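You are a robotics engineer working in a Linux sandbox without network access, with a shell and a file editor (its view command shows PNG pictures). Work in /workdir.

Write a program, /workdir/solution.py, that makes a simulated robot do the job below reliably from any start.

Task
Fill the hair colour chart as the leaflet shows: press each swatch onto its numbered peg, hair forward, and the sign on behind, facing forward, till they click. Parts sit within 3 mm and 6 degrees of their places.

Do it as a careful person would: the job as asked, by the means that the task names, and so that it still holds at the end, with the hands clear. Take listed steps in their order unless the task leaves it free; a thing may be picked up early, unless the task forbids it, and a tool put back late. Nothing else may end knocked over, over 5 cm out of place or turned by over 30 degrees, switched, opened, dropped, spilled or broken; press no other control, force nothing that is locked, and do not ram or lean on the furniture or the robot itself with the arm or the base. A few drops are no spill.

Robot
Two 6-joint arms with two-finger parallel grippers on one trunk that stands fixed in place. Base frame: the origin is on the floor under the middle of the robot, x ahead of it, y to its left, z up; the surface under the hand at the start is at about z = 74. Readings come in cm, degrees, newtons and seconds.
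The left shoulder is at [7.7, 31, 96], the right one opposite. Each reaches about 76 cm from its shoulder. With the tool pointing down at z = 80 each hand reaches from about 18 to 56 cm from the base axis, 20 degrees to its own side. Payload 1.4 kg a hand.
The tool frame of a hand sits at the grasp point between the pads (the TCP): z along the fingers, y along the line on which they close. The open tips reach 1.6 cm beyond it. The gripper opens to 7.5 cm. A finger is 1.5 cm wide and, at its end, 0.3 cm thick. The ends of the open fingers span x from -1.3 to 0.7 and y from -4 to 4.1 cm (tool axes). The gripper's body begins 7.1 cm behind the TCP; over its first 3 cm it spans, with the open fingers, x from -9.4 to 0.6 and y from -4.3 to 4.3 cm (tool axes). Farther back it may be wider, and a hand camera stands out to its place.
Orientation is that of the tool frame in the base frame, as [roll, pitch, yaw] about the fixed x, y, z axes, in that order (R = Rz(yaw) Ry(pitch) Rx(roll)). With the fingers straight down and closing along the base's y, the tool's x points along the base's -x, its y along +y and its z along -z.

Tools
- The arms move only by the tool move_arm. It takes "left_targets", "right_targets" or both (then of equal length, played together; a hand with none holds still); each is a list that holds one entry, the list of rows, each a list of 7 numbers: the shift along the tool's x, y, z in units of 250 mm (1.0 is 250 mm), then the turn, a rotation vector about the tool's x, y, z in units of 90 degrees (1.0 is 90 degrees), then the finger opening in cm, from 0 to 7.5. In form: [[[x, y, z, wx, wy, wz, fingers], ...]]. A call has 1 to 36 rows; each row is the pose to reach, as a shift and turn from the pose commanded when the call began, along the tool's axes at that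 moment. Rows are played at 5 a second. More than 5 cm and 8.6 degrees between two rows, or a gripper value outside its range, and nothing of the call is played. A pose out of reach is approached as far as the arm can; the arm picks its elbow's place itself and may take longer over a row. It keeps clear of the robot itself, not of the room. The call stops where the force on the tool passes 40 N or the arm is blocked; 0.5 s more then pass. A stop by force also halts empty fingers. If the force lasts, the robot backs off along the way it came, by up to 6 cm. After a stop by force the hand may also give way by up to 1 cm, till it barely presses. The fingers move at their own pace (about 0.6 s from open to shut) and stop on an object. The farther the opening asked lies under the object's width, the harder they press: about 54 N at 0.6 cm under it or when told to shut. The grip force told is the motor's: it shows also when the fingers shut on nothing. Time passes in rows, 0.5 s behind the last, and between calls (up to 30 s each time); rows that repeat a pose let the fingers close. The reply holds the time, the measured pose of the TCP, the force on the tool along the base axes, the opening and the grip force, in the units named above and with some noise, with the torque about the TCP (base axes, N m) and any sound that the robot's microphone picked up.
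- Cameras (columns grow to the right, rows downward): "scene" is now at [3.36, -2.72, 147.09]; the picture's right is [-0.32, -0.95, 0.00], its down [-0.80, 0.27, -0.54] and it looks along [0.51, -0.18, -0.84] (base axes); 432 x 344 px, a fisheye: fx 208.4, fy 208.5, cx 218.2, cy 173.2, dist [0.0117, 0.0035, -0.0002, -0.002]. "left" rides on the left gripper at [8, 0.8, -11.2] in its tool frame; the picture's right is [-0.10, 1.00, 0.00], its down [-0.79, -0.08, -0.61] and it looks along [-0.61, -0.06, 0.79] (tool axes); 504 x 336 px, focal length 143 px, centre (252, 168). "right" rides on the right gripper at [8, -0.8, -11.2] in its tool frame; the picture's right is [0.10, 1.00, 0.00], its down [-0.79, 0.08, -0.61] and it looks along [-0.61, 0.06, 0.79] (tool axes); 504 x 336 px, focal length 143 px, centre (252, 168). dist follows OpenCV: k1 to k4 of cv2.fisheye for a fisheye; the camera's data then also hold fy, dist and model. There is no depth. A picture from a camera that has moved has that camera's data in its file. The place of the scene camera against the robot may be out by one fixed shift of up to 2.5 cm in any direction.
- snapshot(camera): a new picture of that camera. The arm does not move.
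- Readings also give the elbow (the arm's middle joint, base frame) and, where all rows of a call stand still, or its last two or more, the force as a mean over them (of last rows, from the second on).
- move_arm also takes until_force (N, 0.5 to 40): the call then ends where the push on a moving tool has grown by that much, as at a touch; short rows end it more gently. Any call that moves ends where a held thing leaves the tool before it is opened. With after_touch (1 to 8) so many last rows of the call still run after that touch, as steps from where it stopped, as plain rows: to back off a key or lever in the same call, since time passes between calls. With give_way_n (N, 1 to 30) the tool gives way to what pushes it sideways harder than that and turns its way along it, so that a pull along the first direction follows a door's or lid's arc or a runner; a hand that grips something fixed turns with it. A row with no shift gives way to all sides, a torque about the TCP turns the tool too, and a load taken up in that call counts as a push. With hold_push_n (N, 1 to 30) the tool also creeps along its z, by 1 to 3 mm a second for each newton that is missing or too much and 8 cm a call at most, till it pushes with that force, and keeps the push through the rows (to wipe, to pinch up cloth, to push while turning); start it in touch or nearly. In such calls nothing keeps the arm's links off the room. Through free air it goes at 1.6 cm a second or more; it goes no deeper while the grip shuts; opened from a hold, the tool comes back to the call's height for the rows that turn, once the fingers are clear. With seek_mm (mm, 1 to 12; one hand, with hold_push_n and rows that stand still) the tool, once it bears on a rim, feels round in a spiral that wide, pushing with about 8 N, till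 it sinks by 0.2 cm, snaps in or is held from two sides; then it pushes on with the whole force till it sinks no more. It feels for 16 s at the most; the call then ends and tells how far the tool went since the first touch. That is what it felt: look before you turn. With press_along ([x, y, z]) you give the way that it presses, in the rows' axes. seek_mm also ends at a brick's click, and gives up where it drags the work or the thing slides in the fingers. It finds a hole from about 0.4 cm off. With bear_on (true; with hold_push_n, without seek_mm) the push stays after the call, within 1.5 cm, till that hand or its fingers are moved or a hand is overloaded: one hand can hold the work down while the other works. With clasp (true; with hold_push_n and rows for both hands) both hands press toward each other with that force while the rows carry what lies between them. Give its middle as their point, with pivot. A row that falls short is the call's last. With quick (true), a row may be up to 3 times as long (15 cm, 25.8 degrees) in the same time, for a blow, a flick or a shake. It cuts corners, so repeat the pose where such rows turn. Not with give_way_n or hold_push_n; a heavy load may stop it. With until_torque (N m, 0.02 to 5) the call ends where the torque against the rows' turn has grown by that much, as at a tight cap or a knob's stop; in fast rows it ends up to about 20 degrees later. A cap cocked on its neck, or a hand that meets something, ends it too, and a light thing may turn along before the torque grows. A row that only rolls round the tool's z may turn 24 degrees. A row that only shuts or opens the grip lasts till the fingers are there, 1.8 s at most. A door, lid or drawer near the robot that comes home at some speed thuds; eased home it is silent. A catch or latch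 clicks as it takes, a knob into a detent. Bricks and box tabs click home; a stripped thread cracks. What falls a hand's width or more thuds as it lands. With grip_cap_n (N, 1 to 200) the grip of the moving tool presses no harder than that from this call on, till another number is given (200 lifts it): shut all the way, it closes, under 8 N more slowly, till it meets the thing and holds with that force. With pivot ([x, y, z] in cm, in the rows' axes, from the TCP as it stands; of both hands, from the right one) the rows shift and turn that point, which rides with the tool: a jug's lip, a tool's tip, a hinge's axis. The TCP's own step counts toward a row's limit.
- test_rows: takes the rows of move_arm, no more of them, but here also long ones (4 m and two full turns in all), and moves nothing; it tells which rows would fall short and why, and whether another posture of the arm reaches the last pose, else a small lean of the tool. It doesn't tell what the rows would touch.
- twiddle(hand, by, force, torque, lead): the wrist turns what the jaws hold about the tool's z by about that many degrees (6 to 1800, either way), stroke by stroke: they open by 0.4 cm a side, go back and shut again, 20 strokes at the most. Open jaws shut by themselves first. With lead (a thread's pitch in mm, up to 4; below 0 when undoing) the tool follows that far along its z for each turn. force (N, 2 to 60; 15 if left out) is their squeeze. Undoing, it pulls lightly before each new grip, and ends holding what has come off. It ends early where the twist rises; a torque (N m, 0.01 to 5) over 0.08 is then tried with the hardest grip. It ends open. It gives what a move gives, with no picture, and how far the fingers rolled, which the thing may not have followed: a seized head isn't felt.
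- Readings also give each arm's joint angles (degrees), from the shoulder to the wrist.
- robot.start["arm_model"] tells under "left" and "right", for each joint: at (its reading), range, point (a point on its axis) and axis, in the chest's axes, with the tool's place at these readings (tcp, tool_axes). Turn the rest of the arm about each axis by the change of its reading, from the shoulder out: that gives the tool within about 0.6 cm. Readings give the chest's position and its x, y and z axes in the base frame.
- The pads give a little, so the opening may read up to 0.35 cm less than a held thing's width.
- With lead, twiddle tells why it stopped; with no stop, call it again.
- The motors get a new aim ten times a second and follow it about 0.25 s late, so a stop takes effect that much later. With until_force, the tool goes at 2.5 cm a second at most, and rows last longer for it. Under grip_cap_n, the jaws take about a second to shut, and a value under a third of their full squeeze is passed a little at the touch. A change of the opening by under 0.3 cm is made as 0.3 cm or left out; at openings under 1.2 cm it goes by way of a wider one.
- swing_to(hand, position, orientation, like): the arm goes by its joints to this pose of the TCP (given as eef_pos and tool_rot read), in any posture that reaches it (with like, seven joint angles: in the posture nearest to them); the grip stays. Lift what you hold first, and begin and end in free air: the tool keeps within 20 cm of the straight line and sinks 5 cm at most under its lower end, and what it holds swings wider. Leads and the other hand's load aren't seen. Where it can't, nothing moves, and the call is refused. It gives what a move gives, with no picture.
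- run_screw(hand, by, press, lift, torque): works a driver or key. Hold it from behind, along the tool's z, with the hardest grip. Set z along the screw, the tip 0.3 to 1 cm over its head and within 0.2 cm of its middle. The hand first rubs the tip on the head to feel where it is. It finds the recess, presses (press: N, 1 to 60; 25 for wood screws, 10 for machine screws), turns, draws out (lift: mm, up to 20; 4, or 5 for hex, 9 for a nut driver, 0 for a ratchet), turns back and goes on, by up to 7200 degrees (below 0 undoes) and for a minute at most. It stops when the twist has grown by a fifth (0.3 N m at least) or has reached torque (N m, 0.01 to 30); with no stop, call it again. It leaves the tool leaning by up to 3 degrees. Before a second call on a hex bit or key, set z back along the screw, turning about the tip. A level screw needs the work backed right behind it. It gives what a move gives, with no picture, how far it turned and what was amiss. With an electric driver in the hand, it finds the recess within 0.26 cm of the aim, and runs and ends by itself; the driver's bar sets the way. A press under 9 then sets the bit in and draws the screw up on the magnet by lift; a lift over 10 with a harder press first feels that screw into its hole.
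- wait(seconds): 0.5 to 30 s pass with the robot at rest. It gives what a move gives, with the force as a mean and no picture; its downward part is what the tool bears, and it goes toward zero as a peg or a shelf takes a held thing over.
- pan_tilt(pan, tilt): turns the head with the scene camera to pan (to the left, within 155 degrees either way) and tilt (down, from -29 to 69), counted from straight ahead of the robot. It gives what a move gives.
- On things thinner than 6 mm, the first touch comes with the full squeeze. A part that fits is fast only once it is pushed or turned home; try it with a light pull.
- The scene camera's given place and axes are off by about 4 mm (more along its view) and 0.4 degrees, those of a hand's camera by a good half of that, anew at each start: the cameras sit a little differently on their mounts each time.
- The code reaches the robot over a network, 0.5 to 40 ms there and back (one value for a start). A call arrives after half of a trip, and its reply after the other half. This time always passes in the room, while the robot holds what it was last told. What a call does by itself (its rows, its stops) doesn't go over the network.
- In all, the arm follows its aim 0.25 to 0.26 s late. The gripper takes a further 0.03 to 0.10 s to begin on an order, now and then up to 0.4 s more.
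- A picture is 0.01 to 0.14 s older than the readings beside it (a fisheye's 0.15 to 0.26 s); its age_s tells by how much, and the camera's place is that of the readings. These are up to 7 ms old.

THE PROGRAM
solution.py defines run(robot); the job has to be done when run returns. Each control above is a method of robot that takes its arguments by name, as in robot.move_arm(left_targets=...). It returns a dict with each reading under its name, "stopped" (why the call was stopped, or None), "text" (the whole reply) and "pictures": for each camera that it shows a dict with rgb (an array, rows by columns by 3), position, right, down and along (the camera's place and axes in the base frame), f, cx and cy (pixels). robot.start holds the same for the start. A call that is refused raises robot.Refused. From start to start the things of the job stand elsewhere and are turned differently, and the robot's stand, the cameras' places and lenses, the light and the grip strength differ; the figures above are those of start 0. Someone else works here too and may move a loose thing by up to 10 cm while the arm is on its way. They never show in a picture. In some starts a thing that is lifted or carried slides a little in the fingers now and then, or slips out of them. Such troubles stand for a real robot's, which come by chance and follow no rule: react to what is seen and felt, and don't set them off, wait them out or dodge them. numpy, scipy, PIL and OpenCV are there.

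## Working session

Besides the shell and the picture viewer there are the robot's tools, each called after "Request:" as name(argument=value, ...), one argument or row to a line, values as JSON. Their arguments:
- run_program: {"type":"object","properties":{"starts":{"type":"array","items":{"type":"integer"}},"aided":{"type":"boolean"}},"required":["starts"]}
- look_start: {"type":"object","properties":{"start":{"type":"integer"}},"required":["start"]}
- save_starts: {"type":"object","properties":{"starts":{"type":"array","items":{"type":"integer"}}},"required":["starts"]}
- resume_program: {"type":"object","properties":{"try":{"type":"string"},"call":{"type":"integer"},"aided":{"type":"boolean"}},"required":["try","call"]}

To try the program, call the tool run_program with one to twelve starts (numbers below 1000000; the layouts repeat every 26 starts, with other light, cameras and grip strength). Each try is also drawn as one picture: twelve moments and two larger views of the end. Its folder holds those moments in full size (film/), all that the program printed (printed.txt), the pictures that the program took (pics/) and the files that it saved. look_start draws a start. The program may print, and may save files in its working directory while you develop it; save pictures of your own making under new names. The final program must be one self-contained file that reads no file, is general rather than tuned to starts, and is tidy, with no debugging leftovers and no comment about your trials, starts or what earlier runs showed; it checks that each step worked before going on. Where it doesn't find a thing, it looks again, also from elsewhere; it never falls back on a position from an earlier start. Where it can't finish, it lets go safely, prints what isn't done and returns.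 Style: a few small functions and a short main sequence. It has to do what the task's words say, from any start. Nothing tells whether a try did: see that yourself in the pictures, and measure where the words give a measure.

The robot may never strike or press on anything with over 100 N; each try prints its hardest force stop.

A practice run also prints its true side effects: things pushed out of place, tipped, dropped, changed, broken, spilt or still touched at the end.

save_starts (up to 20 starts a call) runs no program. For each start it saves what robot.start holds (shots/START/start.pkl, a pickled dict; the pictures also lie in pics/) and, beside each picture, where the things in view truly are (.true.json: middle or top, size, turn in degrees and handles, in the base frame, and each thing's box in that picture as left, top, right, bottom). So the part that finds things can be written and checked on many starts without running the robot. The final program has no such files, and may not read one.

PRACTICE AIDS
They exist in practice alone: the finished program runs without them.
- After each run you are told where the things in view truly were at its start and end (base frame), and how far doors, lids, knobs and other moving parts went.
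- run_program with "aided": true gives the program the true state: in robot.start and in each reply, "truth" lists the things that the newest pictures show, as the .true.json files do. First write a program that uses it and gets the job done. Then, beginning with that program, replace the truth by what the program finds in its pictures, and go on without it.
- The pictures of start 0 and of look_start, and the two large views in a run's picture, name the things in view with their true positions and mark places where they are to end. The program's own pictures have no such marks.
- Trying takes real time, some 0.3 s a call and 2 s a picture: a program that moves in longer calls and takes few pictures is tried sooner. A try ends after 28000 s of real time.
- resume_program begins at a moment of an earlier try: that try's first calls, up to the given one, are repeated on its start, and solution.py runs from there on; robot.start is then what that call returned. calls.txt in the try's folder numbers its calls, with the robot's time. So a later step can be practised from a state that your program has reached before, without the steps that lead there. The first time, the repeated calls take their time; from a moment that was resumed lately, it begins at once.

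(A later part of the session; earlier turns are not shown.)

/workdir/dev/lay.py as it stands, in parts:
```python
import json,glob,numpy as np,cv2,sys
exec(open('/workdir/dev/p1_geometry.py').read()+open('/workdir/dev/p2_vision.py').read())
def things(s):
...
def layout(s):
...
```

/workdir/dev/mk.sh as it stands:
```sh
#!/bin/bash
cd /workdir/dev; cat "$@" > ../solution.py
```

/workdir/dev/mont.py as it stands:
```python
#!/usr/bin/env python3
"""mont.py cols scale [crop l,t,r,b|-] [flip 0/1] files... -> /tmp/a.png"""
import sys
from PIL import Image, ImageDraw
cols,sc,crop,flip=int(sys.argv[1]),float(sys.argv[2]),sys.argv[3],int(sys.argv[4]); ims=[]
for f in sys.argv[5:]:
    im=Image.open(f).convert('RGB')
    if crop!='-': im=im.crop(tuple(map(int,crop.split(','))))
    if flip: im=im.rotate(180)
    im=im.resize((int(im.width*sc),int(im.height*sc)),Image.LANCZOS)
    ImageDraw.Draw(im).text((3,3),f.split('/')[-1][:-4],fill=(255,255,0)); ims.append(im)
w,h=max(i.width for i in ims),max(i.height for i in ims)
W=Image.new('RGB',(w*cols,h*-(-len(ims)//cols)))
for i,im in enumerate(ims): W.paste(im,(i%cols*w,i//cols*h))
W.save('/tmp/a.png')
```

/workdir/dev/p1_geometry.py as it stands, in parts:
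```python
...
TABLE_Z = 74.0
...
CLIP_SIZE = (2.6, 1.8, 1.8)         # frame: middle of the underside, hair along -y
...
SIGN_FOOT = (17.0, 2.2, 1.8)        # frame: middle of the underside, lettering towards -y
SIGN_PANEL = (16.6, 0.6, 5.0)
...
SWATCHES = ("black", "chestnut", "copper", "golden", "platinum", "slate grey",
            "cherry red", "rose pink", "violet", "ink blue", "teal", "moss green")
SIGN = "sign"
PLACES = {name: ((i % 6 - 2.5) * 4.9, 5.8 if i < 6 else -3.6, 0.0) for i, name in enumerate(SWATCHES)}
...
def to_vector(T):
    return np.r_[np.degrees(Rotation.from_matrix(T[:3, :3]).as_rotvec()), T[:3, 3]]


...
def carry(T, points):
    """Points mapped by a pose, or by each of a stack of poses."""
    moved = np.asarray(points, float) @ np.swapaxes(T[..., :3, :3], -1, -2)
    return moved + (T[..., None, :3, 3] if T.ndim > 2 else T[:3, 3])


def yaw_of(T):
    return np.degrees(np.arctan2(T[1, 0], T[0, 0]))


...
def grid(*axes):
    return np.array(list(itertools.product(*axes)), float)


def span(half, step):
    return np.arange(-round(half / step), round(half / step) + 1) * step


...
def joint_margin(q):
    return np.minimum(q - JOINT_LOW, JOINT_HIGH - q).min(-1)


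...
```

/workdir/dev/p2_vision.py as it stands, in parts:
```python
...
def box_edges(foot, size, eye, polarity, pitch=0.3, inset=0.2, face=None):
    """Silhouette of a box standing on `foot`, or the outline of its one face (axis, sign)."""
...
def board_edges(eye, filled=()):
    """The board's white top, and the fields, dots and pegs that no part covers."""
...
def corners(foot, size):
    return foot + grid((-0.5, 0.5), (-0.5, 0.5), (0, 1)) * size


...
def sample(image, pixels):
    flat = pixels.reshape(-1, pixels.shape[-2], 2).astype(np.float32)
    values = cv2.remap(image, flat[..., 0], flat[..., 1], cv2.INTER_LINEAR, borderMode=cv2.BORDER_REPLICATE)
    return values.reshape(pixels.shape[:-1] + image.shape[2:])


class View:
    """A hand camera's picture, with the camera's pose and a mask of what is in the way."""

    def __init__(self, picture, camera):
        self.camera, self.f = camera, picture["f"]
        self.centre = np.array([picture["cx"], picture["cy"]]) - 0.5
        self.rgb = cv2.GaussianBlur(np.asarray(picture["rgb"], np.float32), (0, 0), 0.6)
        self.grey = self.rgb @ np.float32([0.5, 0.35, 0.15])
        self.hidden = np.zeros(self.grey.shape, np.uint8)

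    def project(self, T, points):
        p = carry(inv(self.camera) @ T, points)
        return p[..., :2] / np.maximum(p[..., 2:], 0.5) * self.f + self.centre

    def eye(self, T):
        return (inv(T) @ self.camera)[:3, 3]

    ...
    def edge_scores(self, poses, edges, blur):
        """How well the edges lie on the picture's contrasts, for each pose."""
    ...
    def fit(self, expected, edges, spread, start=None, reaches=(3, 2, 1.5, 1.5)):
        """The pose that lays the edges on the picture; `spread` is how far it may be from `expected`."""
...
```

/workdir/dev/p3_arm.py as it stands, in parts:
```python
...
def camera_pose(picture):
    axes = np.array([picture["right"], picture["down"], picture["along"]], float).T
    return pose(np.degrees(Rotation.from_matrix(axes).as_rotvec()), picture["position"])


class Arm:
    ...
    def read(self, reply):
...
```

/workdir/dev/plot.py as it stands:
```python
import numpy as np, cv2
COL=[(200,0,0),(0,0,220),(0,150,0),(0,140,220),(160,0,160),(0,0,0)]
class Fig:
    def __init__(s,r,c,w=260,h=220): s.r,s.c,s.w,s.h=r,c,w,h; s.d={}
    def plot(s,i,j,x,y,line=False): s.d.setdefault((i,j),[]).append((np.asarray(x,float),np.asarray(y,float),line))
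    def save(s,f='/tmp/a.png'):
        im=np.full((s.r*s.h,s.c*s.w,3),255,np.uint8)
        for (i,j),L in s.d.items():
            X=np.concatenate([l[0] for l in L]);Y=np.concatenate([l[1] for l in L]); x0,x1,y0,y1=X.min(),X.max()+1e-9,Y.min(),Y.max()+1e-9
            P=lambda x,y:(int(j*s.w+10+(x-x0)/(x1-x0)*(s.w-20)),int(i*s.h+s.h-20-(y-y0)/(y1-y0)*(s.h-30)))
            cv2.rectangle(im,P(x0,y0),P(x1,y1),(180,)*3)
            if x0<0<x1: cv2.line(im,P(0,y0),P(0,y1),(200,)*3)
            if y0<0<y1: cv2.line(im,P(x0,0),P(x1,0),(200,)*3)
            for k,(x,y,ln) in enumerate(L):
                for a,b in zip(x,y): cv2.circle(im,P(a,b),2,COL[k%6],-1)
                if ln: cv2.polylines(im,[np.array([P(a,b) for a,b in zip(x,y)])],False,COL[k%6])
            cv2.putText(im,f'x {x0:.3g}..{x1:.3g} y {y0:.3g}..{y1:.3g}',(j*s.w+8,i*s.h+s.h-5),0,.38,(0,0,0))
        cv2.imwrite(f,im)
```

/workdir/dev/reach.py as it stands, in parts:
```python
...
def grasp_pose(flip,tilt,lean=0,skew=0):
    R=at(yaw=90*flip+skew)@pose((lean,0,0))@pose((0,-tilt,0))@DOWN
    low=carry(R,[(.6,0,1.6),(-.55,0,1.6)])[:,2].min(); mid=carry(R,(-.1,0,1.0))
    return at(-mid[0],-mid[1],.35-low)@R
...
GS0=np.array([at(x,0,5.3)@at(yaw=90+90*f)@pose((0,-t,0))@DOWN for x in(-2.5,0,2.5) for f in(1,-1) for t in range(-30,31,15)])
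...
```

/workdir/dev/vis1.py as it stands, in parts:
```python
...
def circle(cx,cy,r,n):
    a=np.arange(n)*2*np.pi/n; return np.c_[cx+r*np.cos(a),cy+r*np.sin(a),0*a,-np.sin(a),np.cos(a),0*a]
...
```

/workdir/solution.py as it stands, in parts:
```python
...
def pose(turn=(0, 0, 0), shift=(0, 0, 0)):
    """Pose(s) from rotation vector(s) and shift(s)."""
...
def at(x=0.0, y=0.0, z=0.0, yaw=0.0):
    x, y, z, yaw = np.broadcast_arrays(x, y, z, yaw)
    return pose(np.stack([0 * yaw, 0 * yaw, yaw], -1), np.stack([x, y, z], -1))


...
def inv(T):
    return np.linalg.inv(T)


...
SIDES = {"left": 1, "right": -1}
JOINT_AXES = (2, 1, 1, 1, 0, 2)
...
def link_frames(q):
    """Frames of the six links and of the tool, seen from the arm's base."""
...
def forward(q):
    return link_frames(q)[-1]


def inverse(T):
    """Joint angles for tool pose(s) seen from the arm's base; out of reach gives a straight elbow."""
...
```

```bash
cd /workdir; head -12 runs/010_start2/printed.txt | cut -c1-200; ls runs/010_start2/pics/*.png | tr '\n' ' '; python3 dev/mont.py 4 0.8 - 1 $(ls runs/010_start2/pics/*right.png | tail -16)
```

```text
453 True
[0.05 0.02 0.09 0.02 0.06 0.14 0.05 0.07] [-0.15 -0.84  0.   -0.53  0.76 -0.05  0.09 -0.04  0.06 -1.26  2.03 -1.39  0.04  0.07  0.17  0.09]
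peg 1.38 [-1.3 -0.7  0. ]
1 [ 0.26 -2.01 -0.3   2.68  0.61 -1.62] [ 0.1  0.3 -0.5] {'name': 'colour chart board', 'centre': [50.9, -0.9, 75.1], 'size': [31.0, 23.0, 2.2], 'yaw': -90.0, 'tilt': 0, 'foot_top_z': [74.0, 76.2]}
2 [ 0.68 -3.51 -0.43  4.7   1.33 -2.69] [ 2.5  1.  -0.3] {'name': 'colour chart board', 'centre': [50.9, -0.9, 75.1], 'size': [31.0, 23.0, 2.2], 'yaw': -90.0, 'tilt': 0, 'foot_top_z': [74.0, 76.2]}
4 [ 1.06 -7.24 -0.95  9.92  2.22 -5.28] [-0.6 -0.8  0.3] {'name': 'colour chart board', 'centre': [50.9, -0.9, 75.1], 'size': [31.0, 23.0, 2.2], 'yaw': -90.0, 'tilt': 0, 'foot_top_z': [74.0, 76.2]}
7 [  1.38 -10.82  -2.25  13.74   3.61  -7.33] [-2.  -0.3  0.1] {'name': 'colour chart board', 'centre': [49.5, -0.9, 75.1], 'size': [31.0, 23.0, 2.2], 'yaw': -91.0, 'tilt': 0, 'foot_top_z': [74.0, 76.
{'name': 'colour chart board', 'centre': [49.5, -0.9, 75.1], 'size': [31.0, 23.0, 2.2], 'yaw': -91.0, 'tilt': 0, 'foot_top_z': [74.0, 76.2]}
56.4
swing 57.1 [-0.05 -0.01  0.    0.01 -0.02  0.  ] [22.0, -19.3, 115.99]
chest position: [0.01, 0.01, 96.01]
chest axes: [[1.0, 0.0, 0.0], [0.0, 1.0, 0.0], [0.0, 0.0, 1.0]]
runs/010_start2/pics/000_left.png runs/010_start2/pics/000_right.png runs/010_start2/pics/000_scene.png runs/010_start2/pics/003_right.png runs/010_start2/pics/007_right.png runs/010_start2/pics/011_right.png runs/010_start2/pics/014_right.png runs/010_start2/pics/018_right.png runs/010_start2/pics/021_right.png runs/010_start2/pics/025_right.png runs/010_start2/pics/028_right.png runs/010_start2/pics/032_right.png runs/010_start2/pics/041_right.png runs/010_start2/pics/046_right.png runs/010_start2/pics/049_right.png runs/010_start2/pics/052_right.png runs/010_start2/pics/056_right.png runs/010_start2/pics/060_right.png runs/010_start2/pics/069_right.png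 runs/010_start2/pics/072_right.png runs/010_start2/pics/077_right.png runs/010_start2/pics/080_right.png runs/010_start2/pics/083_right.png runs/010_start2/pics/087_right.png runs/010_start2/pics/090_right.png runs/010_start2/pics/093_right.png runs/010_start2/pics/098_right.png runs/010_start2/pics/102_right.png runs/010_start2/pics/103_scene.png 
```

View /tmp/a.png

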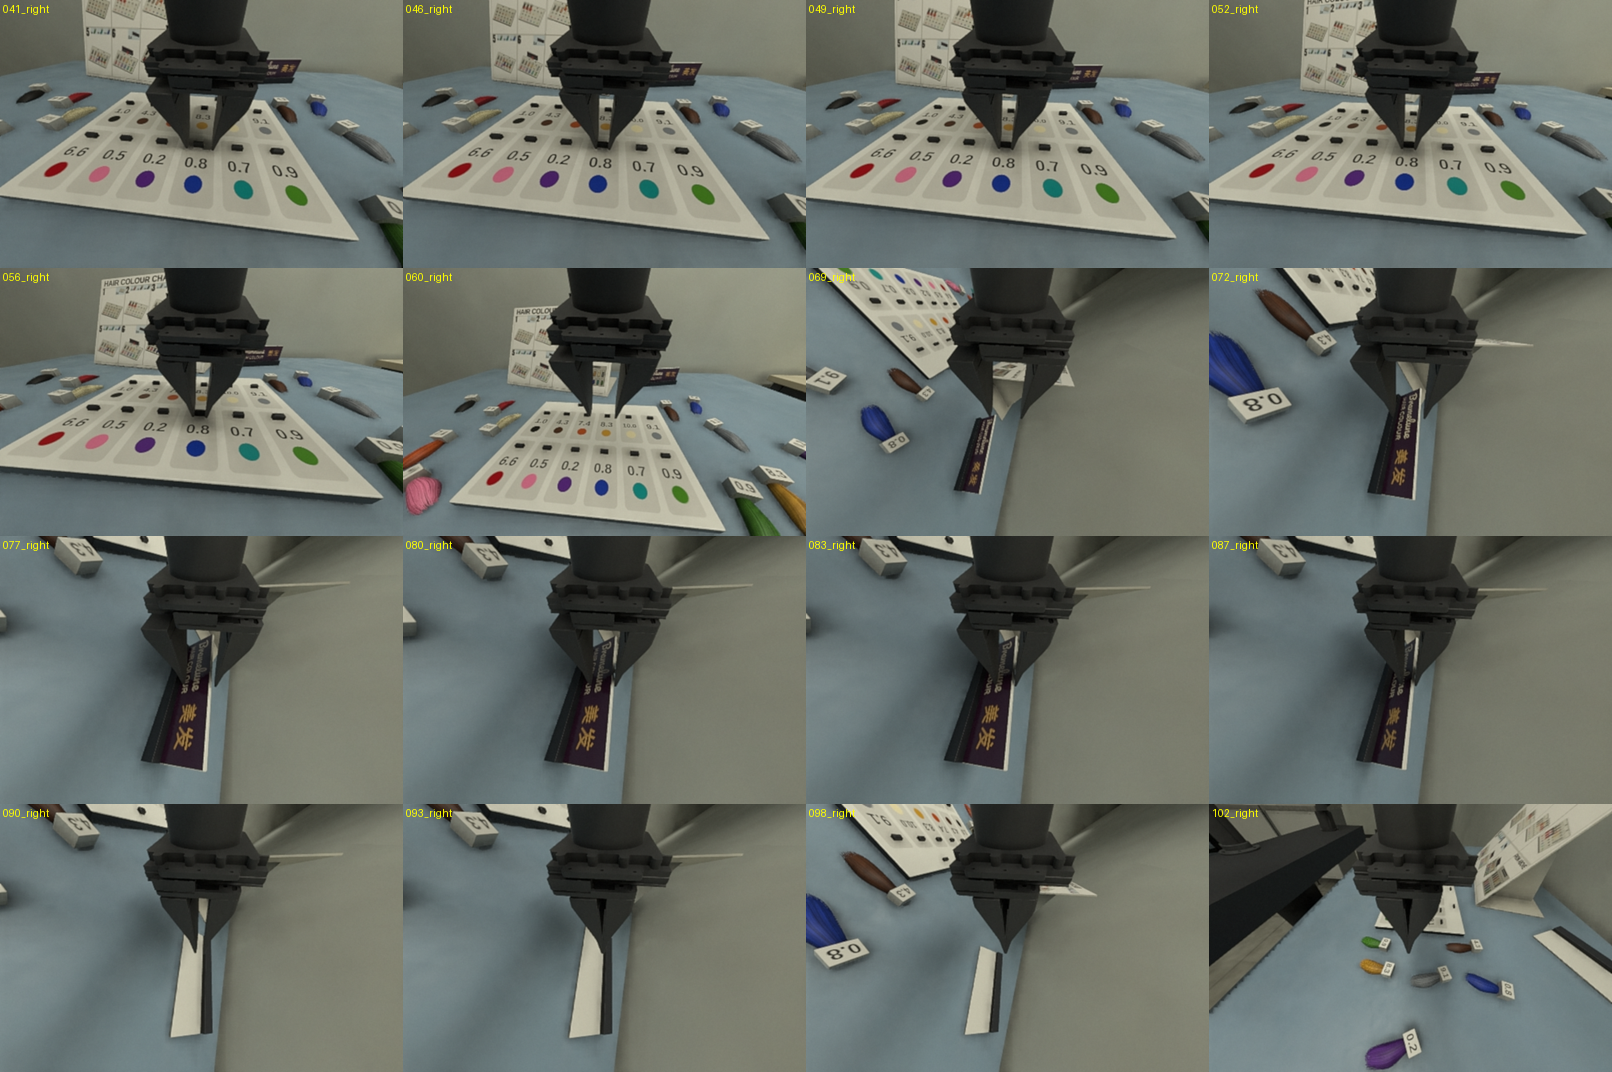

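```bash
cd /workdir/dev
cat > stiff.py <<'E'
import pickle
from lay import *
from plot import Fig
np.set_printoptions(precision=2, suppress=True, linewidth=190)
def qof(r,side='right'):
    a=np.array(r[side+'_joint angles']); sign=SIDES[side]
    return np.array([-sign*a[0],a[1],a[3],a[4],-sign*(a[5]-90),-sign*a[6]])
D=[]
for run in sys.argv[1:]:
    log=pickle.load(open(f'../runs/{run}/log.pkl','rb')); st=pickle.load(open('../shots/2/start.pkl','rb'))
    C=forward(qof(st))
    for name,kw,r in log:
        if name=='swing_to': C=inv(at(6,-30,96))@pose(np.degrees(Rotation.from_euler('xyz',kw['orientation'],degrees=True).as_rotvec()),kw['position'])
        if name!='move_arm': continue
        row=np.array(kw['right_targets'][0][-1]); C=C@pose(row[3:6]*90,row[:3]*25); q=qof(r)
        d=inverse(C)-q
        fr=link_frames(q); F=np.array(r['right_force']); M=np.array(r['right_torque'])
        tau=np.array([(np.cross((fr[-1][:3,3]-T[:3,3])/100,F)+M)@T[:3,a] for T,a in zip(fr,JOINT_AXES)])
        D.append(np.r_[d,tau,F,M])
        if r['stopped']: C=forward(q)
D=np.array(D); f=Fig(2,3,400,300)
for j in range(6): f.plot(j//3,j%3,D[:,j],-D[:,6+j]); print(j,np.polyfit(D[:,j],-D[:,6+j],1))
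f.save(); print(D[np.abs(D[:,:6]).max(1)>1.6])
E
python3 stiff.py 009_start2 010_start2
```

```text
0 [0.83 0.05]
1 [0.95 0.1 ]
2 [0.85 0.08]
3 [ 0.2  -0.01]
4 [ 0.16 -0.02]
5 [0.03 0.01]
[[  0.01   1.77   1.    -1.38  -0.02   0.39  -0.4   -2.65  -1.43  -0.01   0.04  -0.01   0.4   -0.8    6.2    0.03   0.    -0.01]
 [  0.2    1.64   1.32  -2.14   0.18   0.29   0.03  -2.77  -0.95   0.51  -0.04  -0.03  -1.9   -0.7    7.3   -0.05  -0.05   0.  ]
 [ -0.15   1.78   1.05  -2.15   0.02   0.09   0.63  -3.36  -1.78   0.07  -0.25   0.11  -0.4    1.5    8.    -0.12   0.    -0.05]
 [ -0.08   1.79   1.03  -2.08   0.35   0.38  -0.15  -3.32  -1.3    0.46   0.02  -0.09  -1.5   -1.1    8.6   -0.05  -0.06   0.05]
 [  0.08   2.     0.71  -2.57   0.38   0.1    0.16  -3.02  -1.73  -0.06  -0.07   0.02   0.6    0.6    7.    -0.11   0.05   0.01]
 [  0.09   3.17   1.04  -3.97   0.38   0.1   -0.17  -4.23  -2.07   0.2   -0.01  -0.    -0.3   -0.5   10.3   -0.08   0.01  -0.01]
 [  0.1    4.29   1.28  -5.32   0.38   0.11   0.14  -5.52  -2.09   0.85  -0.12  -0.03  -2.8   -0.8   14.5   -0.15   0.02   0.  ]
 [  0.11   5.46   1.42  -6.73   0.38   0.12   0.3   -6.48  -1.53   1.84  -0.26  -0.    -6.9   -1.9   18.5   -0.1   -0.04  -0.07]
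 [  0.12   6.58   1.47  -7.99   0.38   0.13   0.19  -8.17  -2.38   1.9   -0.01  -0.03  -6.8   -2.1   22.6   -0.37  -0.1   -0.08]
 [  0.03   7.64   1.83  -9.71   0.29   0.14   0.02  -9.08  -1.8    2.76   0.13  -0.04 -10.9   -4.    26.1   -0.38  -0.42  -0.17]
 [  0.93  -1.26   1.22   2.76  -1.44   0.79  -1.26  -0.69  -2.    -1.61   0.47  -0.09   7.6    1.5   -1.1   -0.09   0.12   0.15]
 [  1.54  -1.61   1.65   5.47  -3.06   1.29  -1.61  -0.33  -2.62  -2.21   0.69  -0.06  10.7    2.7   -2.9   -0.24   0.18   0.14]
 [  1.99  -1.59   1.12  10.    -5.17   1.13  -2.32   1.49  -0.89  -1.41   0.87  -0.13   8.4   -0.5   -6.1   -0.01  -0.02   0.11]
 [ -0.11   1.41  -2.13   2.17   0.14   0.27   0.21  -0.44   0.18   0.32  -0.     0.03  -5.    -0.3    1.7    0.01  -0.04   0.06]
 [  0.05   1.59  -1.63   1.9    0.01  -0.    -0.47  -1.11  -0.34   0.05   0.16   0.01  -4.    -1.1    2.4    0.03  -0.03   0.04]
 [ -0.06   1.95  -2.5    1.3   -0.39   0.38   0.2   -0.01   0.48   0.52   0.04   0.08  -5.6   -0.3    1.2    0.    -0.04   0.01]
 [  0.17   1.43  -1.7    1.13  -0.49  -0.06  -0.52   0.67   1.13   1.01   0.28   0.21  -8.4   -1.5    0.9   -0.01  -0.02  -0.06]]
```

View /tmp/a.png

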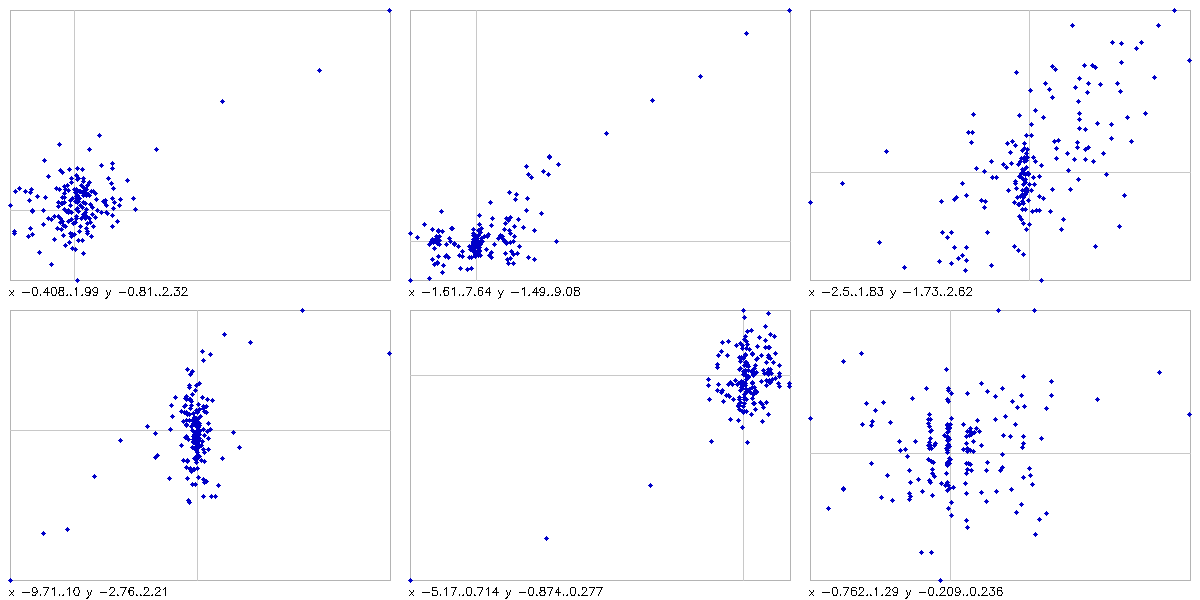

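```bash
cd /workdir/dev
tail -22 ../runs/009_start2/printed.txt | cut -c1-150
cat > rect.py <<'E'
from lay import *
import pickle
CELL=.25; X=np.arange(10,100,CELL); Y=np.arange(-65,65,CELL)
def fisheye(pic,P):
    p=(P-pic['position'])@np.array([pic['right'],pic['down'],pic['along']]).T
    r=np.hypot(p[...,0],p[...,1])+1e-9; a=np.arctan2(r,p[...,2]); a=a*(1+sum(k*a**(2*i+2) for i,k in enumerate(pic['dist'])))
    return p[...,:2]*(a/r)[...,None]*(pic['f'],pic['fy'])+(pic['cx']-.5,pic['cy']-.5)
def rect(pic,z):
    P=np.dstack([*np.meshgrid(X,Y,indexing='ij'),np.full((len(X),len(Y)),z)]); return sample(np.asarray(pic['rgb'],np.float32),fisheye(pic,P))
if __name__=='__main__':
    ims=[]
    for s in map(int,sys.argv[1:]):
        pic=pickle.load(open(f'../shots/{s}/start.pkl','rb'))['pictures']['scene']; im=rect(pic,75.4).astype(np.uint8); L=layout(s)
        for p in [*carry(L['board'],corners((0,0,0),(31,23,0))),*[L[n][:3,3] for n in SWATCHES]]: cv2.circle(im,(int((p[1]+65)/CELL),int((p[0]-10)/CELL)),1,(255,0,0),-1)
        ims.append(im[::-1,::-1,::-1])
    cv2.imwrite('/tmp/a.png',np.vstack([np.hstack(ims[i:i+3]) for i in range(0,len(ims),3)]))
E
python3 rect.py 0 3 7 8 10 16 19 21 22
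```

```text
   0.5 [-0.32 -0.12 -0.   -0.18 -0.15  0.53] [ 1.   -0.1  -0.18  0.8 ] 0 [-0.8 -1.3  2.7] 0
   0.1 [-0.33 -0.14  0.04 -0.21 -0.16  0.5 ] [ 1.   -0.1  -0.18  0.8 ] 0 [-3.7 -0.8  5.5] 0
   -0.4 [-0.29 -0.07  0.23 -0.14 -0.11  0.47] [ 1.    0.   -0.18  0.8 ] 0 [-0.4  1.5  8. ] 0
OFF (0, -0.2) 4 0.99 425 seen [-0.19 -0.1  -0.07  0.02 -0.13  1.22] truth [ 0.    0.    1.    0.1  -0.28  1.5 ]
   0.9 [ 0.15  0.13  0.07 -0.01 -0.17  0.99] [ 1.    0.1  -0.18  1.3 ] 0 [-3.3 -0.4  0.9] 0
   0.5 [-0.18 -0.09 -0.14  0.06 -0.29  0.53] [ 1.    0.1  -0.28  0.8 ] 0 [1.8 0.9 3.2] 0
   0.1 [-0.2  -0.04  0.17  0.05 -0.28  0.49] [ 1.    0.1  -0.28  0.8 ] 0 [0.9 1.1 5.8] 0
   -0.4 [-0.24 -0.13  0.03  0.02 -0.32  0.45] [ 1.    0.1  -0.28  0.8 ] 0 [-1.5 -1.1  8.6] 0
OFF (0.1, 0.1) 3 0.99 424 seen [ 0.09  0.05  0.07 -0.05  0.02  1.31] truth [0.   0.   1.   0.2  0.12 1.5 ]
   0.9 [-0.04  0.01  0.1   0.05  0.07  0.77] [1.   0.2  0.12 1.1 ] 0 [-0.7 -0.8  0.6] 0
   0.5 [-0.26  0.03  0.08  0.06  0.03  0.41] [1.   0.2  0.02 0.7 ] 0 [-0.6  1.   1.4] 0
   0.1 [-0.07  0.2   0.    0.    0.08  0.19] [1.   0.1  0.12 0.5 ] 0 [-0.2 -0.7  0.3] 0
   -0.4 [ 0.05  0.24  0.11  0.02  0.07 -0.15] [1.   0.1  0.02 0.1 ] 0 [-2.1 -1.1  3.9] 0
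PRESS 153
   -1 [ 0.11  0.4   0.05 -0.06  0.08 -0.11] [1.   0.1  0.02 0.1 ] 0 [2.4 1.5 3.3] 0 None
   -2 [ 0.09  0.39  0.05 -0.06  0.07 -0.16] [1.   0.1  0.02 0.1 ] 1 [0.6 0.6 7. ] 0 None
   -3 [ 0.1   0.38  0.05 -0.06  0.08 -0.23] [1.   0.1  0.02 0.1 ] 1 [-0.3 -0.5 10.3] 0 None
   -4 [ 0.08  0.39  0.05 -0.06  0.07 -0.28] [1.   0.1  0.02 0.1 ] 1 [-2.8 -0.8 14.5] 0 None
   -5 [ 0.04  0.36  0.05 -0.05  0.07 -0.33] [1.   0.1  0.02 0.1 ] 1 [-6.9 -1.9 18.5] 0 None
   -6 [-0.04  0.34  0.05 -0.04  0.05 -0.48] [1.   0.1  0.02 0.  ] 1 [-6.8 -2.1 22.6] 0 None
   -7 [-0.22  0.15  0.08 -0.05  0.05 -0.53] [1.   0.1  0.02 0.  ] 0 [-10.9  -4.   26.1] 0 None
{'name': 'moss green hair swatch', 'centre': [44.5, -13.3, 76.3], 'size': [2.8, 7.4, 1.8], 'yaw': -89.0, 'tilt': 0, 'foot_top_z': [75.4, 77.2]} {'name
```

View /tmp/a.png

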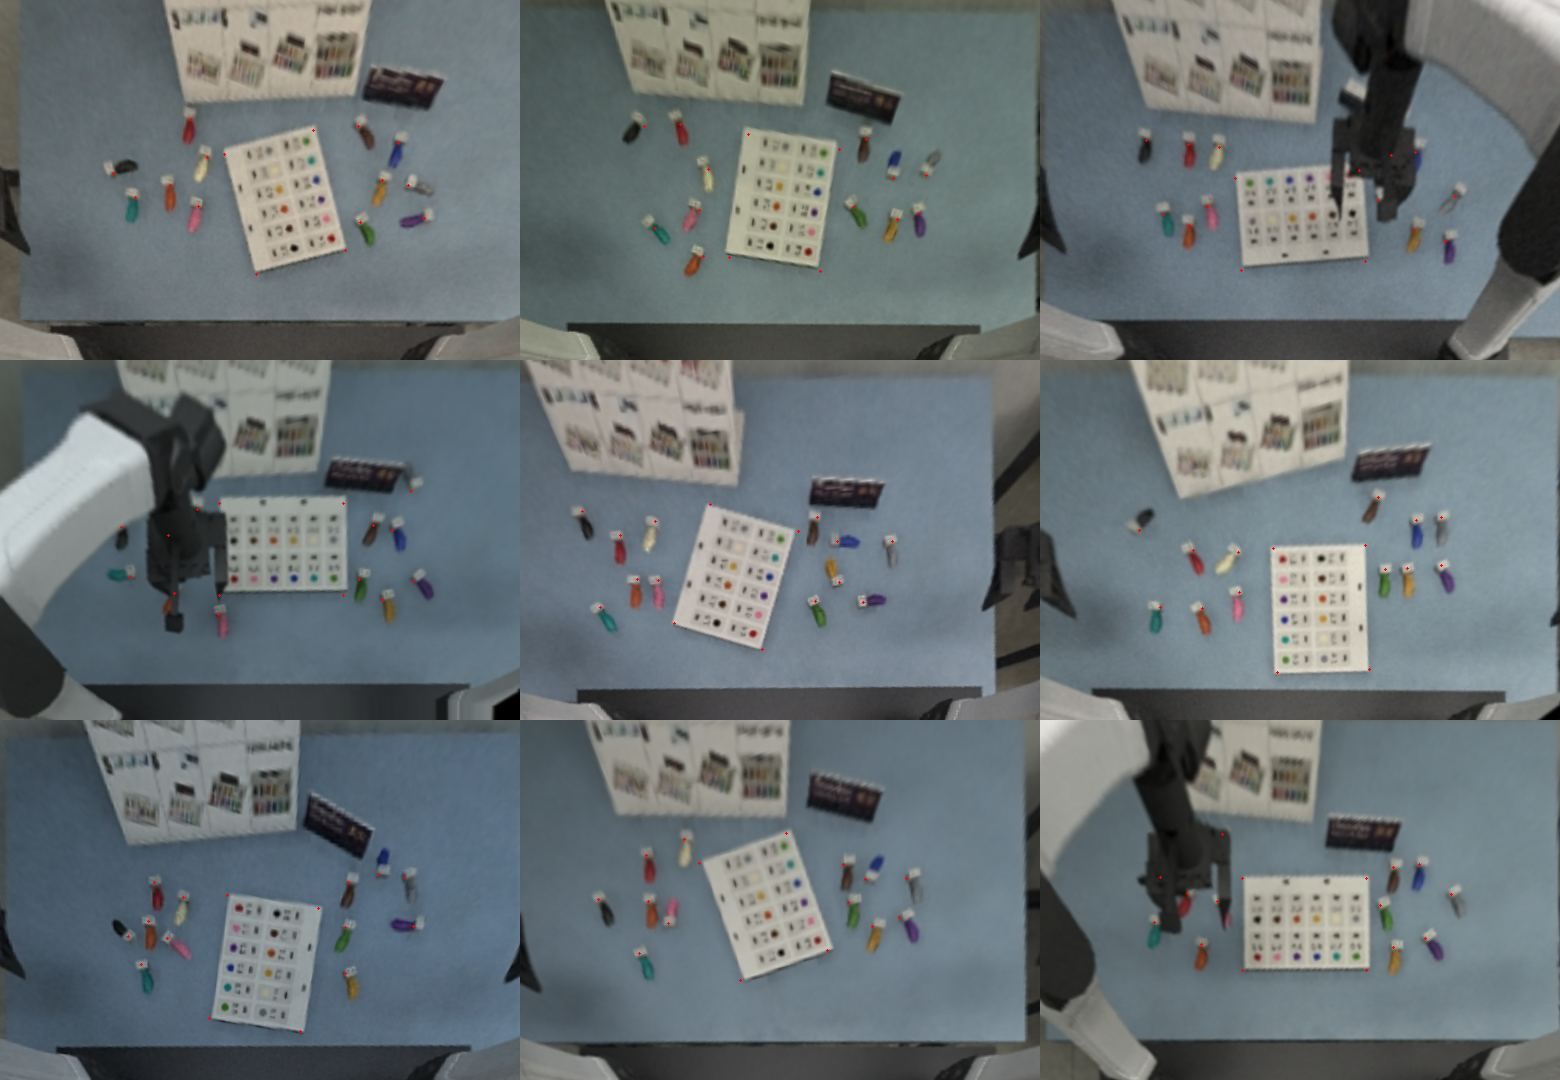

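```bash
cd /workdir/dev
cat > reach2.py <<'E'
from reach import *
def okm(P,G,m): return np.array([joint_margin(inverse(h@at(z=1.3)@P[:,None]@G))>m for h in H]).any((0,2))
mv=grid(span(9,.5),span(9,.5),(-10,0,10)); mv=mv[(mv[:,0]<=0)]; d=np.hypot(mv[:,0],mv[:,1])
for s in range(26):
    B=layout(s)['board']; Bs=at(mv[:,0],mv[:,1])@B@at(yaw=mv[:,2]); out=[]
    for tmax,m in((40,2),(35,6),(30,8)):
        G=np.array([grasp_pose(f,t) for f in(1,-1) for t in (-25,-10,10,20,tmax)])
        good=okm(Bs@at(*PLACES[SIGN]),GS0,m)
        for n in SWATCHES: good[good]=okm(Bs[good]@at(*PLACES[n]),G,m)
        for sel in(mv[:,2]==0,d>=0):
            k=np.argmin(np.where(good&sel,d+abs(mv[:,2])*.01,99)); out.append(f'{d[k]:.1f} {mv[k]}' if d[k] else '-')
    if set(out)!={'-'}: print(s,round(yaw_of(B)),' | '.join(out))
E
python3 reach2.py
```

```text
0 15 4.7 [-4.   2.5  0. ] | 2.2 [-2.  1. 10.] | 6.5 [-6.   2.5  0. ] | 4.3 [-4.   1.5 10. ] | 7.9 [-7.5 -2.5  0. ] | 5.6 [ -5.5   1.  -10. ]
1 -87 5.5 [-5.5  0.   0. ] | 2.0 [ -2.   0. -10.] | 5.5 [-5.5  0.   0. ] | 2.5 [ -2.   -1.5 -10. ] | 5.7 [-5.5 -1.5  0. ] | 4.0 [ -2.   -3.5 -10. ]
2 -90 2.9 [-2.5 -1.5  0. ] | 2.9 [-2.5 -1.5  0. ] | 3.2 [-3. -1.  0.] | 3.2 [-3. -1.  0.] | 3.9 [-3.  -2.5  0. ] | 3.4 [ -3.   -1.5 -10. ]
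3 -9 4.3 [-4.  -1.5  0. ] | 2.2 [ -2.  -1. -10.] | 5.9 [-5.5 -2.   0. ] | 4.0 [ -4.   -0.5 -10. ] | 7.2 [-7.   1.5  0. ] | 5.6 [ -5.   -2.5 -10. ]
6 -91 0.5 [-0.5  0.   0. ] | 0.5 [-0.5  0.   0. ] | 1.8 [-1.5  1.   0. ] | 1.4 [ -1.  -1. -10.] | 2.7 [-1.   2.5  0. ] | 1.5 [ -1.5   0.  -10. ]
8 -90 4.0 [-4.  0.  0.] | 1.1 [ -0.5  -1.  -10. ] | 4.0 [-4.  0.  0.] | 3.6 [ -3.5  -1.  -10. ] | 4.3 [-4.  -1.5  0. ] | 3.8 [ -3.5  -1.5 -10. ]
10 -17 3.2 [-3.  1.  0.] | 1.5 [-1.5  0.  10. ] | 3.5 [-3.5  0.5  0. ] | 1.5 [-1.5  0.  10. ] | 3.6 [-3.5  1.   0. ] | 1.6 [-1.5  0.5 10. ]
11 175 - | - | - | - | 0.7 [-0.5 -0.5  0. ] | -
12 169 1.0 [-1.  0.  0.] | - | 1.4 [-1.  1.  0.] | 0.5 [ -0.5   0.  -10. ] | 1.5 [-1.5  0.   0. ] | 1.5 [-1.5  0.   0. ]
14 -92 2.0 [-2.  0.  0.] | 2.0 [-2.  0.  0.] | 2.5 [-2.  -1.5  0. ] | 2.2 [ -2.  -1. -10.] | 4.0 [-2.  -3.5  0. ] | 2.5 [ -2.5   0.  -10. ]
15 -88 4.3 [-4.   1.5  0. ] | 4.0 [-0.5  4.  10. ] | 4.5 [-4.5  0.   0. ] | 4.5 [-4.5  0.   0. ] | 4.6 [-4.5  1.   0. ] | 4.6 [-4.5  1.   0. ]
17 -10 0.5 [-0.5  0.   0. ] | - | 1.4 [-1.  1.  0.] | - | 1.5 [-1.5  0.   0. ] | 1.1 [-1.  -0.5 10. ]
21 19 4.0 [-4.  0.  0.] | 1.5 [-1.5  0.  10. ] | 5.5 [-5.5  0.5  0. ] | 3.2 [-3.  1. 10.] | 7.0 [-6.5  2.5  0. ] | 5.0 [-5.   0.5 10. ]
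22 -90 1.0 [-1.  0.  0.] | 1.0 [-1.  0.  0.] | 1.4 [-1. -1.  0.] | 1.4 [-1. -1.  0.] | 2.7 [-1.  -2.5  0. ] | 1.5 [ -1.5   0.  -10. ]
23 -7 - | - | 0.5 [-0.5  0.   0. ] | - | 0.5 [-0.5  0.   0. ] | -
25 -18 0.5 [-0.5  0.   0. ] | - | 2.2 [-2. -1.  0.] | 0.5 [ -0.5   0.  -10. ] | 4.0 [-3.5 -2.   0. ] | 2.1 [ -2.   -0.5 -10. ]
```

```bash
cd /workdir/dev; python3 - <<'E'
s=open('p2_vision.py').read()
s=s.replace('''    """A hand camera's picture, with the camera's pose and a mask of what is in the way."""''','''    """A pinhole picture, with the camera's pose and a mask of what is in the way."""''')
open('p2_vision.py','w').write(s)
E
cat > p4_survey.py <<'E'


# ---------------------------------------------------------------- finding things by their colours

TABLE_COLOUR, WHITE, CLIP_COLOUR = (105, 125, 140), (195, 193, 182), (165, 165, 158)
SIGN_DARK, SIGN_FACE = (32, 33, 36), (52, 42, 52)
HAIR_COLOURS = dict(zip(SWATCHES, (
    (40, 42, 44), (85, 60, 48), (150, 82, 45), (170, 130, 60), (190, 182, 150), (120, 122, 124),
    (135, 40, 45), (190, 110, 135), (85, 50, 125), (40, 60, 135), (35, 125, 125), (60, 110, 50))))


def shade(rgb):
    """Colour coordinates in which light and shadow count less than hue."""
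    return np.log(np.asarray(rgb, np.float32) + 15) @ np.float32([[0.7, -0.4, 0.15], [-0.7, -0.4, 0.15], [0, 0.8, 0.15]])


def unlike(a, b):
    """From 0 for equal shades to 1 for quite different ones."""
    d = np.square(a - b).sum(-1)
    return d / (d + 0.15 ** 2)


def from_above(picture):
    """The head camera's fisheye picture, redrawn as a pinhole view straight down."""
    lens = camera_pose(picture)
    (x, y, z), pixels_per_cm = lens[:3, 3], 4
    ahead, left = np.meshgrid(np.arange(95, 15, -1 / pixels_per_cm), np.arange(62, -62, -1 / pixels_per_cm), indexing="ij")
    rays = carry(inv(lens), np.dstack([ahead, left, 0 * left + TABLE_Z]))
    off_axis = np.linalg.norm(rays[..., :2], axis=-1, keepdims=True)
    angle = np.arctan2(off_axis, rays[..., 2:])
    angle = angle * np.polyval([*picture["dist"][::-1], 1], angle ** 2)
    pixels = rays[..., :2] / off_axis * angle * (picture["f"], picture["fy"]) + (picture["cx"] - 0.5, picture["cy"] - 0.5)
    redrawn = {"rgb": sample(np.asarray(picture["rgb"], np.float32), pixels), "f": pixels_per_cm * (z - TABLE_Z),
               "cx": pixels_per_cm * (62 - y) + 0.5, "cy": pixels_per_cm * (95 - x) + 0.5}
    return View(redrawn, at(x, y, z, -90) @ pose((180, 0, 0)))


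def even_shades(view):
    """The view's shades with the camera's tint and the fall of light taken out by the table's colour."""
    shades, table = shade(view.rgb), shade(TABLE_COLOUR)
    u, v = np.meshgrid(*(np.linspace(-1, 1, n, dtype=np.float32) for n in view.grey.shape[::-1]))
    terms = np.dstack([u ** 0, u, v, u * u, u * v, v * v])
    some, seen = terms[::6, ::6][view.hidden[::6, ::6] == 0], shades[::6, ::6][view.hidden[::6, ::6] == 0] - table
    trust = np.exp(-np.square(seen / 0.2).sum(-1))
    for stiffness, width in ((1e4, 0.1), (1e4, 0.06), (3, 0.05), (0.3, 0.04), (0.3, 0.04)):
        weighted = some.T * trust
        drift = np.linalg.solve(weighted @ some + np.diag([1e-3] + [stiffness] * 5), weighted @ seen)
        trust = np.exp(-np.square((seen - some @ drift) / width).sum(-1))
    return shades - terms @ drift.astype(np.float32)


def box_patches(foot, size, colours, pitch):
    """Rows of point (3), normal times area (3) and shade (3); colours go -x, +x, -y, +y, -z, +z."""
    counts = np.maximum(np.round(np.divide(size, pitch)), 1)
    rows = []
    for (axis, sign), colour in zip(itertools.product(range(3), (-1, 1)), colours):
        points = grid(*([sign / 2] if a == axis else (np.arange(n) + 0.5) / n - 0.5 for a, n in enumerate(counts)))
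        normal = np.eye(3)[axis] * sign * np.prod(size) / size[axis] / len(points)
        rows += [[*((point + (0, 0, 0.5)) * size + foot), *normal, *shade(colour)] for point in points]
    return np.array(rows)


def patches(name):
    if name == SIGN:
        return np.vstack([box_patches((0, 0, 0), SIGN_FOOT, [SIGN_DARK] * 6, 2),
                          box_patches((0, 0, SIGN_FOOT[2]), SIGN_PANEL, [WHITE, WHITE, SIGN_FACE] + [WHITE] * 3, 2)])
    hair = [[x * width, y, 1.1, 0, 0, 0.8, *shade(HAIR_COLOURS[name])] for x in (-1, 1)
            for y, width in ((-1.8, 0.3), (-2.6, 0.45), (-3.4, 0.6), (-4.2, 0.6), (-5, 0.5), (-5.7, 0.3))]
    return np.vstack([box_patches((0, 0, 0), CLIP_SIZE, [CLIP_COLOUR] * 6, (0.9, 0.9, 1.8)), hair])
E
cat > t_col.py <<'E'
from lay import *
import pickle,time
exec(open('p3_arm.py').read()+open('p4_survey.py').read())
np.set_printoptions(precision=2, suppress=True, linewidth=190)
def find_board(v):
    c=grid(np.arange(30,66,1.),np.arange(-26,27,1.),np.arange(0,180,4.)); C=at(c[:,0],c[:,1],75.4,c[:,2])
    E=box_edges((0,0,0),(30.85,22.9,0),None,-1,4,1,(2,1)); B=C[np.argmax(v.edge_scores(C,E,3))]
    fits=[v.fit(B@at(yaw=a),board_edges(v.eye(B@at(yaw=a))),(.01,.01,3,1,1,1.5),reaches=(5,4,3,2,2)) for a in(0,180)]
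    return sorted(fits,key=lambda f:-f.share)
cols={n:[] for n in SWATCHES+('clip','face','foot','white')}; M=np.linalg.inv(np.float32([[0.7, -0.4, 0.15], [-0.7, -0.4, 0.15], [0, 0.8, 0.15]]))
for s in range(26):
    pic=pickle.load(open(f'../shots/{s}/start.pkl','rb'))['pictures']['scene']; L=layout(s); t=time.time(); v=from_above(pic); f=find_board(v)
    print(s,to_vector(inv(L['board'])@f[0].pose)[2],(f[0].pose-L['board'])[:3,3],np.array([f[0].share,f[1].share]),round(time.time()-t,1))
    v.camera=L['board']@inv(f[0].pose)@v.camera; rgb=np.exp(even_shades(v)@M)-15
    get=lambda T,p:sample(rgb,v.project(T,p)).mean(0)
    for n in SWATCHES: cols[n].append(get(L[n],patches(n)[-12:,:3])); cols['clip'].append(get(L[n],grid((-.8,0,.8),(-.45,.45),[1.8])))
    cols['face'].append(get(L[SIGN],grid(span(7,1),[-.3],(3,4,5,6)))); cols['foot'].append(get(L[SIGN],grid(span(7,1),[-1.1],[1.3]))); cols['white'].append(get(L['board'],grid(span(12,3),[9],[0])))
for n,c in cols.items(): print(n,np.median(c,0).round(),np.median(np.abs(shade(c)-shade(np.median(c,0))),0))
E
python3 t_col.py
```

```text
0 -0.5276663530441246 [-0.41 -0.04  1.84] [0.85 0.4 ] 0.4
1 0.34620369674806456 [-0.05 -0.37  0.75] [0.7  0.27] 0.4
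2 0.20092052565332819 [0.48 0.92 0.98] [0.84 0.34] 0.3
3 0.28429370603014353 [0.34 0.61 1.73] [0.78 0.36] 0.3
4 -0.27734152636041226 [-0.86 -0.33  1.88] [0.91 0.4 ] 0.4
5 0.07854671595817275 [-0.4  -0.6   1.84] [0.8  0.36] 0.4
6 -0.2289675884183177 [-1.07 -0.3   1.7 ] [0.78 0.21] 0.4
7 0.5442411981099435 [ 0.45 -0.65  1.49] [0.75 0.37] 0.3
8 0.6084928477749518 [ 0.54 -0.59  1.43] [0.77 0.27] 0.4
9 -0.4880141208385709 [0.63 0.24 0.66] [0.88 0.4 ] 0.4
10 0.7281877982574757 [-0.25  0.5   0.4 ] [0.87 0.41] 0.4
11 0.2475068696991283 [0.06 1.47 2.  ] [0.75 0.39] 0.4
12 0.3568781142718681 [0.32 1.31 2.07] [0.8  0.38] 0.4
13 0.21307039103152983 [-0.64 -0.04  1.26] [0.87 0.34] 0.3
14 0.2993155684614374 [-0.24 -1.34  1.06] [0.68 0.27] 0.3
15 0.15487713168909914 [-0.23 -1.02  1.8 ] [0.83 0.32] 0.3
16 -0.326458856125919 [-0.94  0.56  1.74] [0.87 0.4 ] 0.4
17 0.5004125142335348 [-0.42 -0.58  1.3 ] [0.88 0.4 ] 0.3
18 -0.7182758900419802 [ 0.32 -0.72  0.6 ] [0.82 0.37] 0.3
19 -0.13001486751076724 [-0.65 -0.8   1.36] [0.86 0.42] 0.3
20 -0.7294268748184749 [ 0.47 -0.41  1.81] [0.85 0.34] 0.3
21 0.5366443014271738 [-0.61 -1.13  1.54] [0.74 0.34] 0.3
22 0.45065227743381886 [ 0.05 -0.66  0.53] [0.82 0.33] 0.3
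23 0.363790691228086 [-0.54  0.37  1.05] [0.9  0.38] 0.3
24 0.6826628656807492 [0.05 1.19 1.9 ] [0.82 0.36] 0.4
25 -0.2876971705415091 [-0.2  -1.09  1.39] [0.83 0.38] 0.3
black [46. 52. 56.] [0.02 0.02 0.05]
chestnut [62. 51. 47.] [0.01 0.02 0.02]
copper [118.  70.  53.] [0.03 0.04 0.03]
golden [123. 102.  59.] [0.01 0.03 0.02]
platinum [151. 153. 133.] [0.01 0.02 0.04]
slate grey [ 90.  99. 106.] [0.   0.   0.02]
cherry red [98. 46. 50.] [0.07 0.06 0.08]
rose pink [150.  94. 116.] [0.01 0.01 0.02]
violet [66. 56. 94.] [0.03 0.02 0.02]
ink blue [ 48.  62. 111.] [0.01 0.05 0.03]
teal [ 41. 100. 103.] [0.04 0.02 0.02]
moss green [62. 96. 55.] [0.01 0.03 0.02]
clip [145. 153. 154.] [0.   0.01 0.02]
face [61. 54. 59.] [0.01 0.   0.02]
foot [24. 27. 33.] [0.02 0.01 0.02]
white [184. 189. 185.] [0.   0.   0.01]
```

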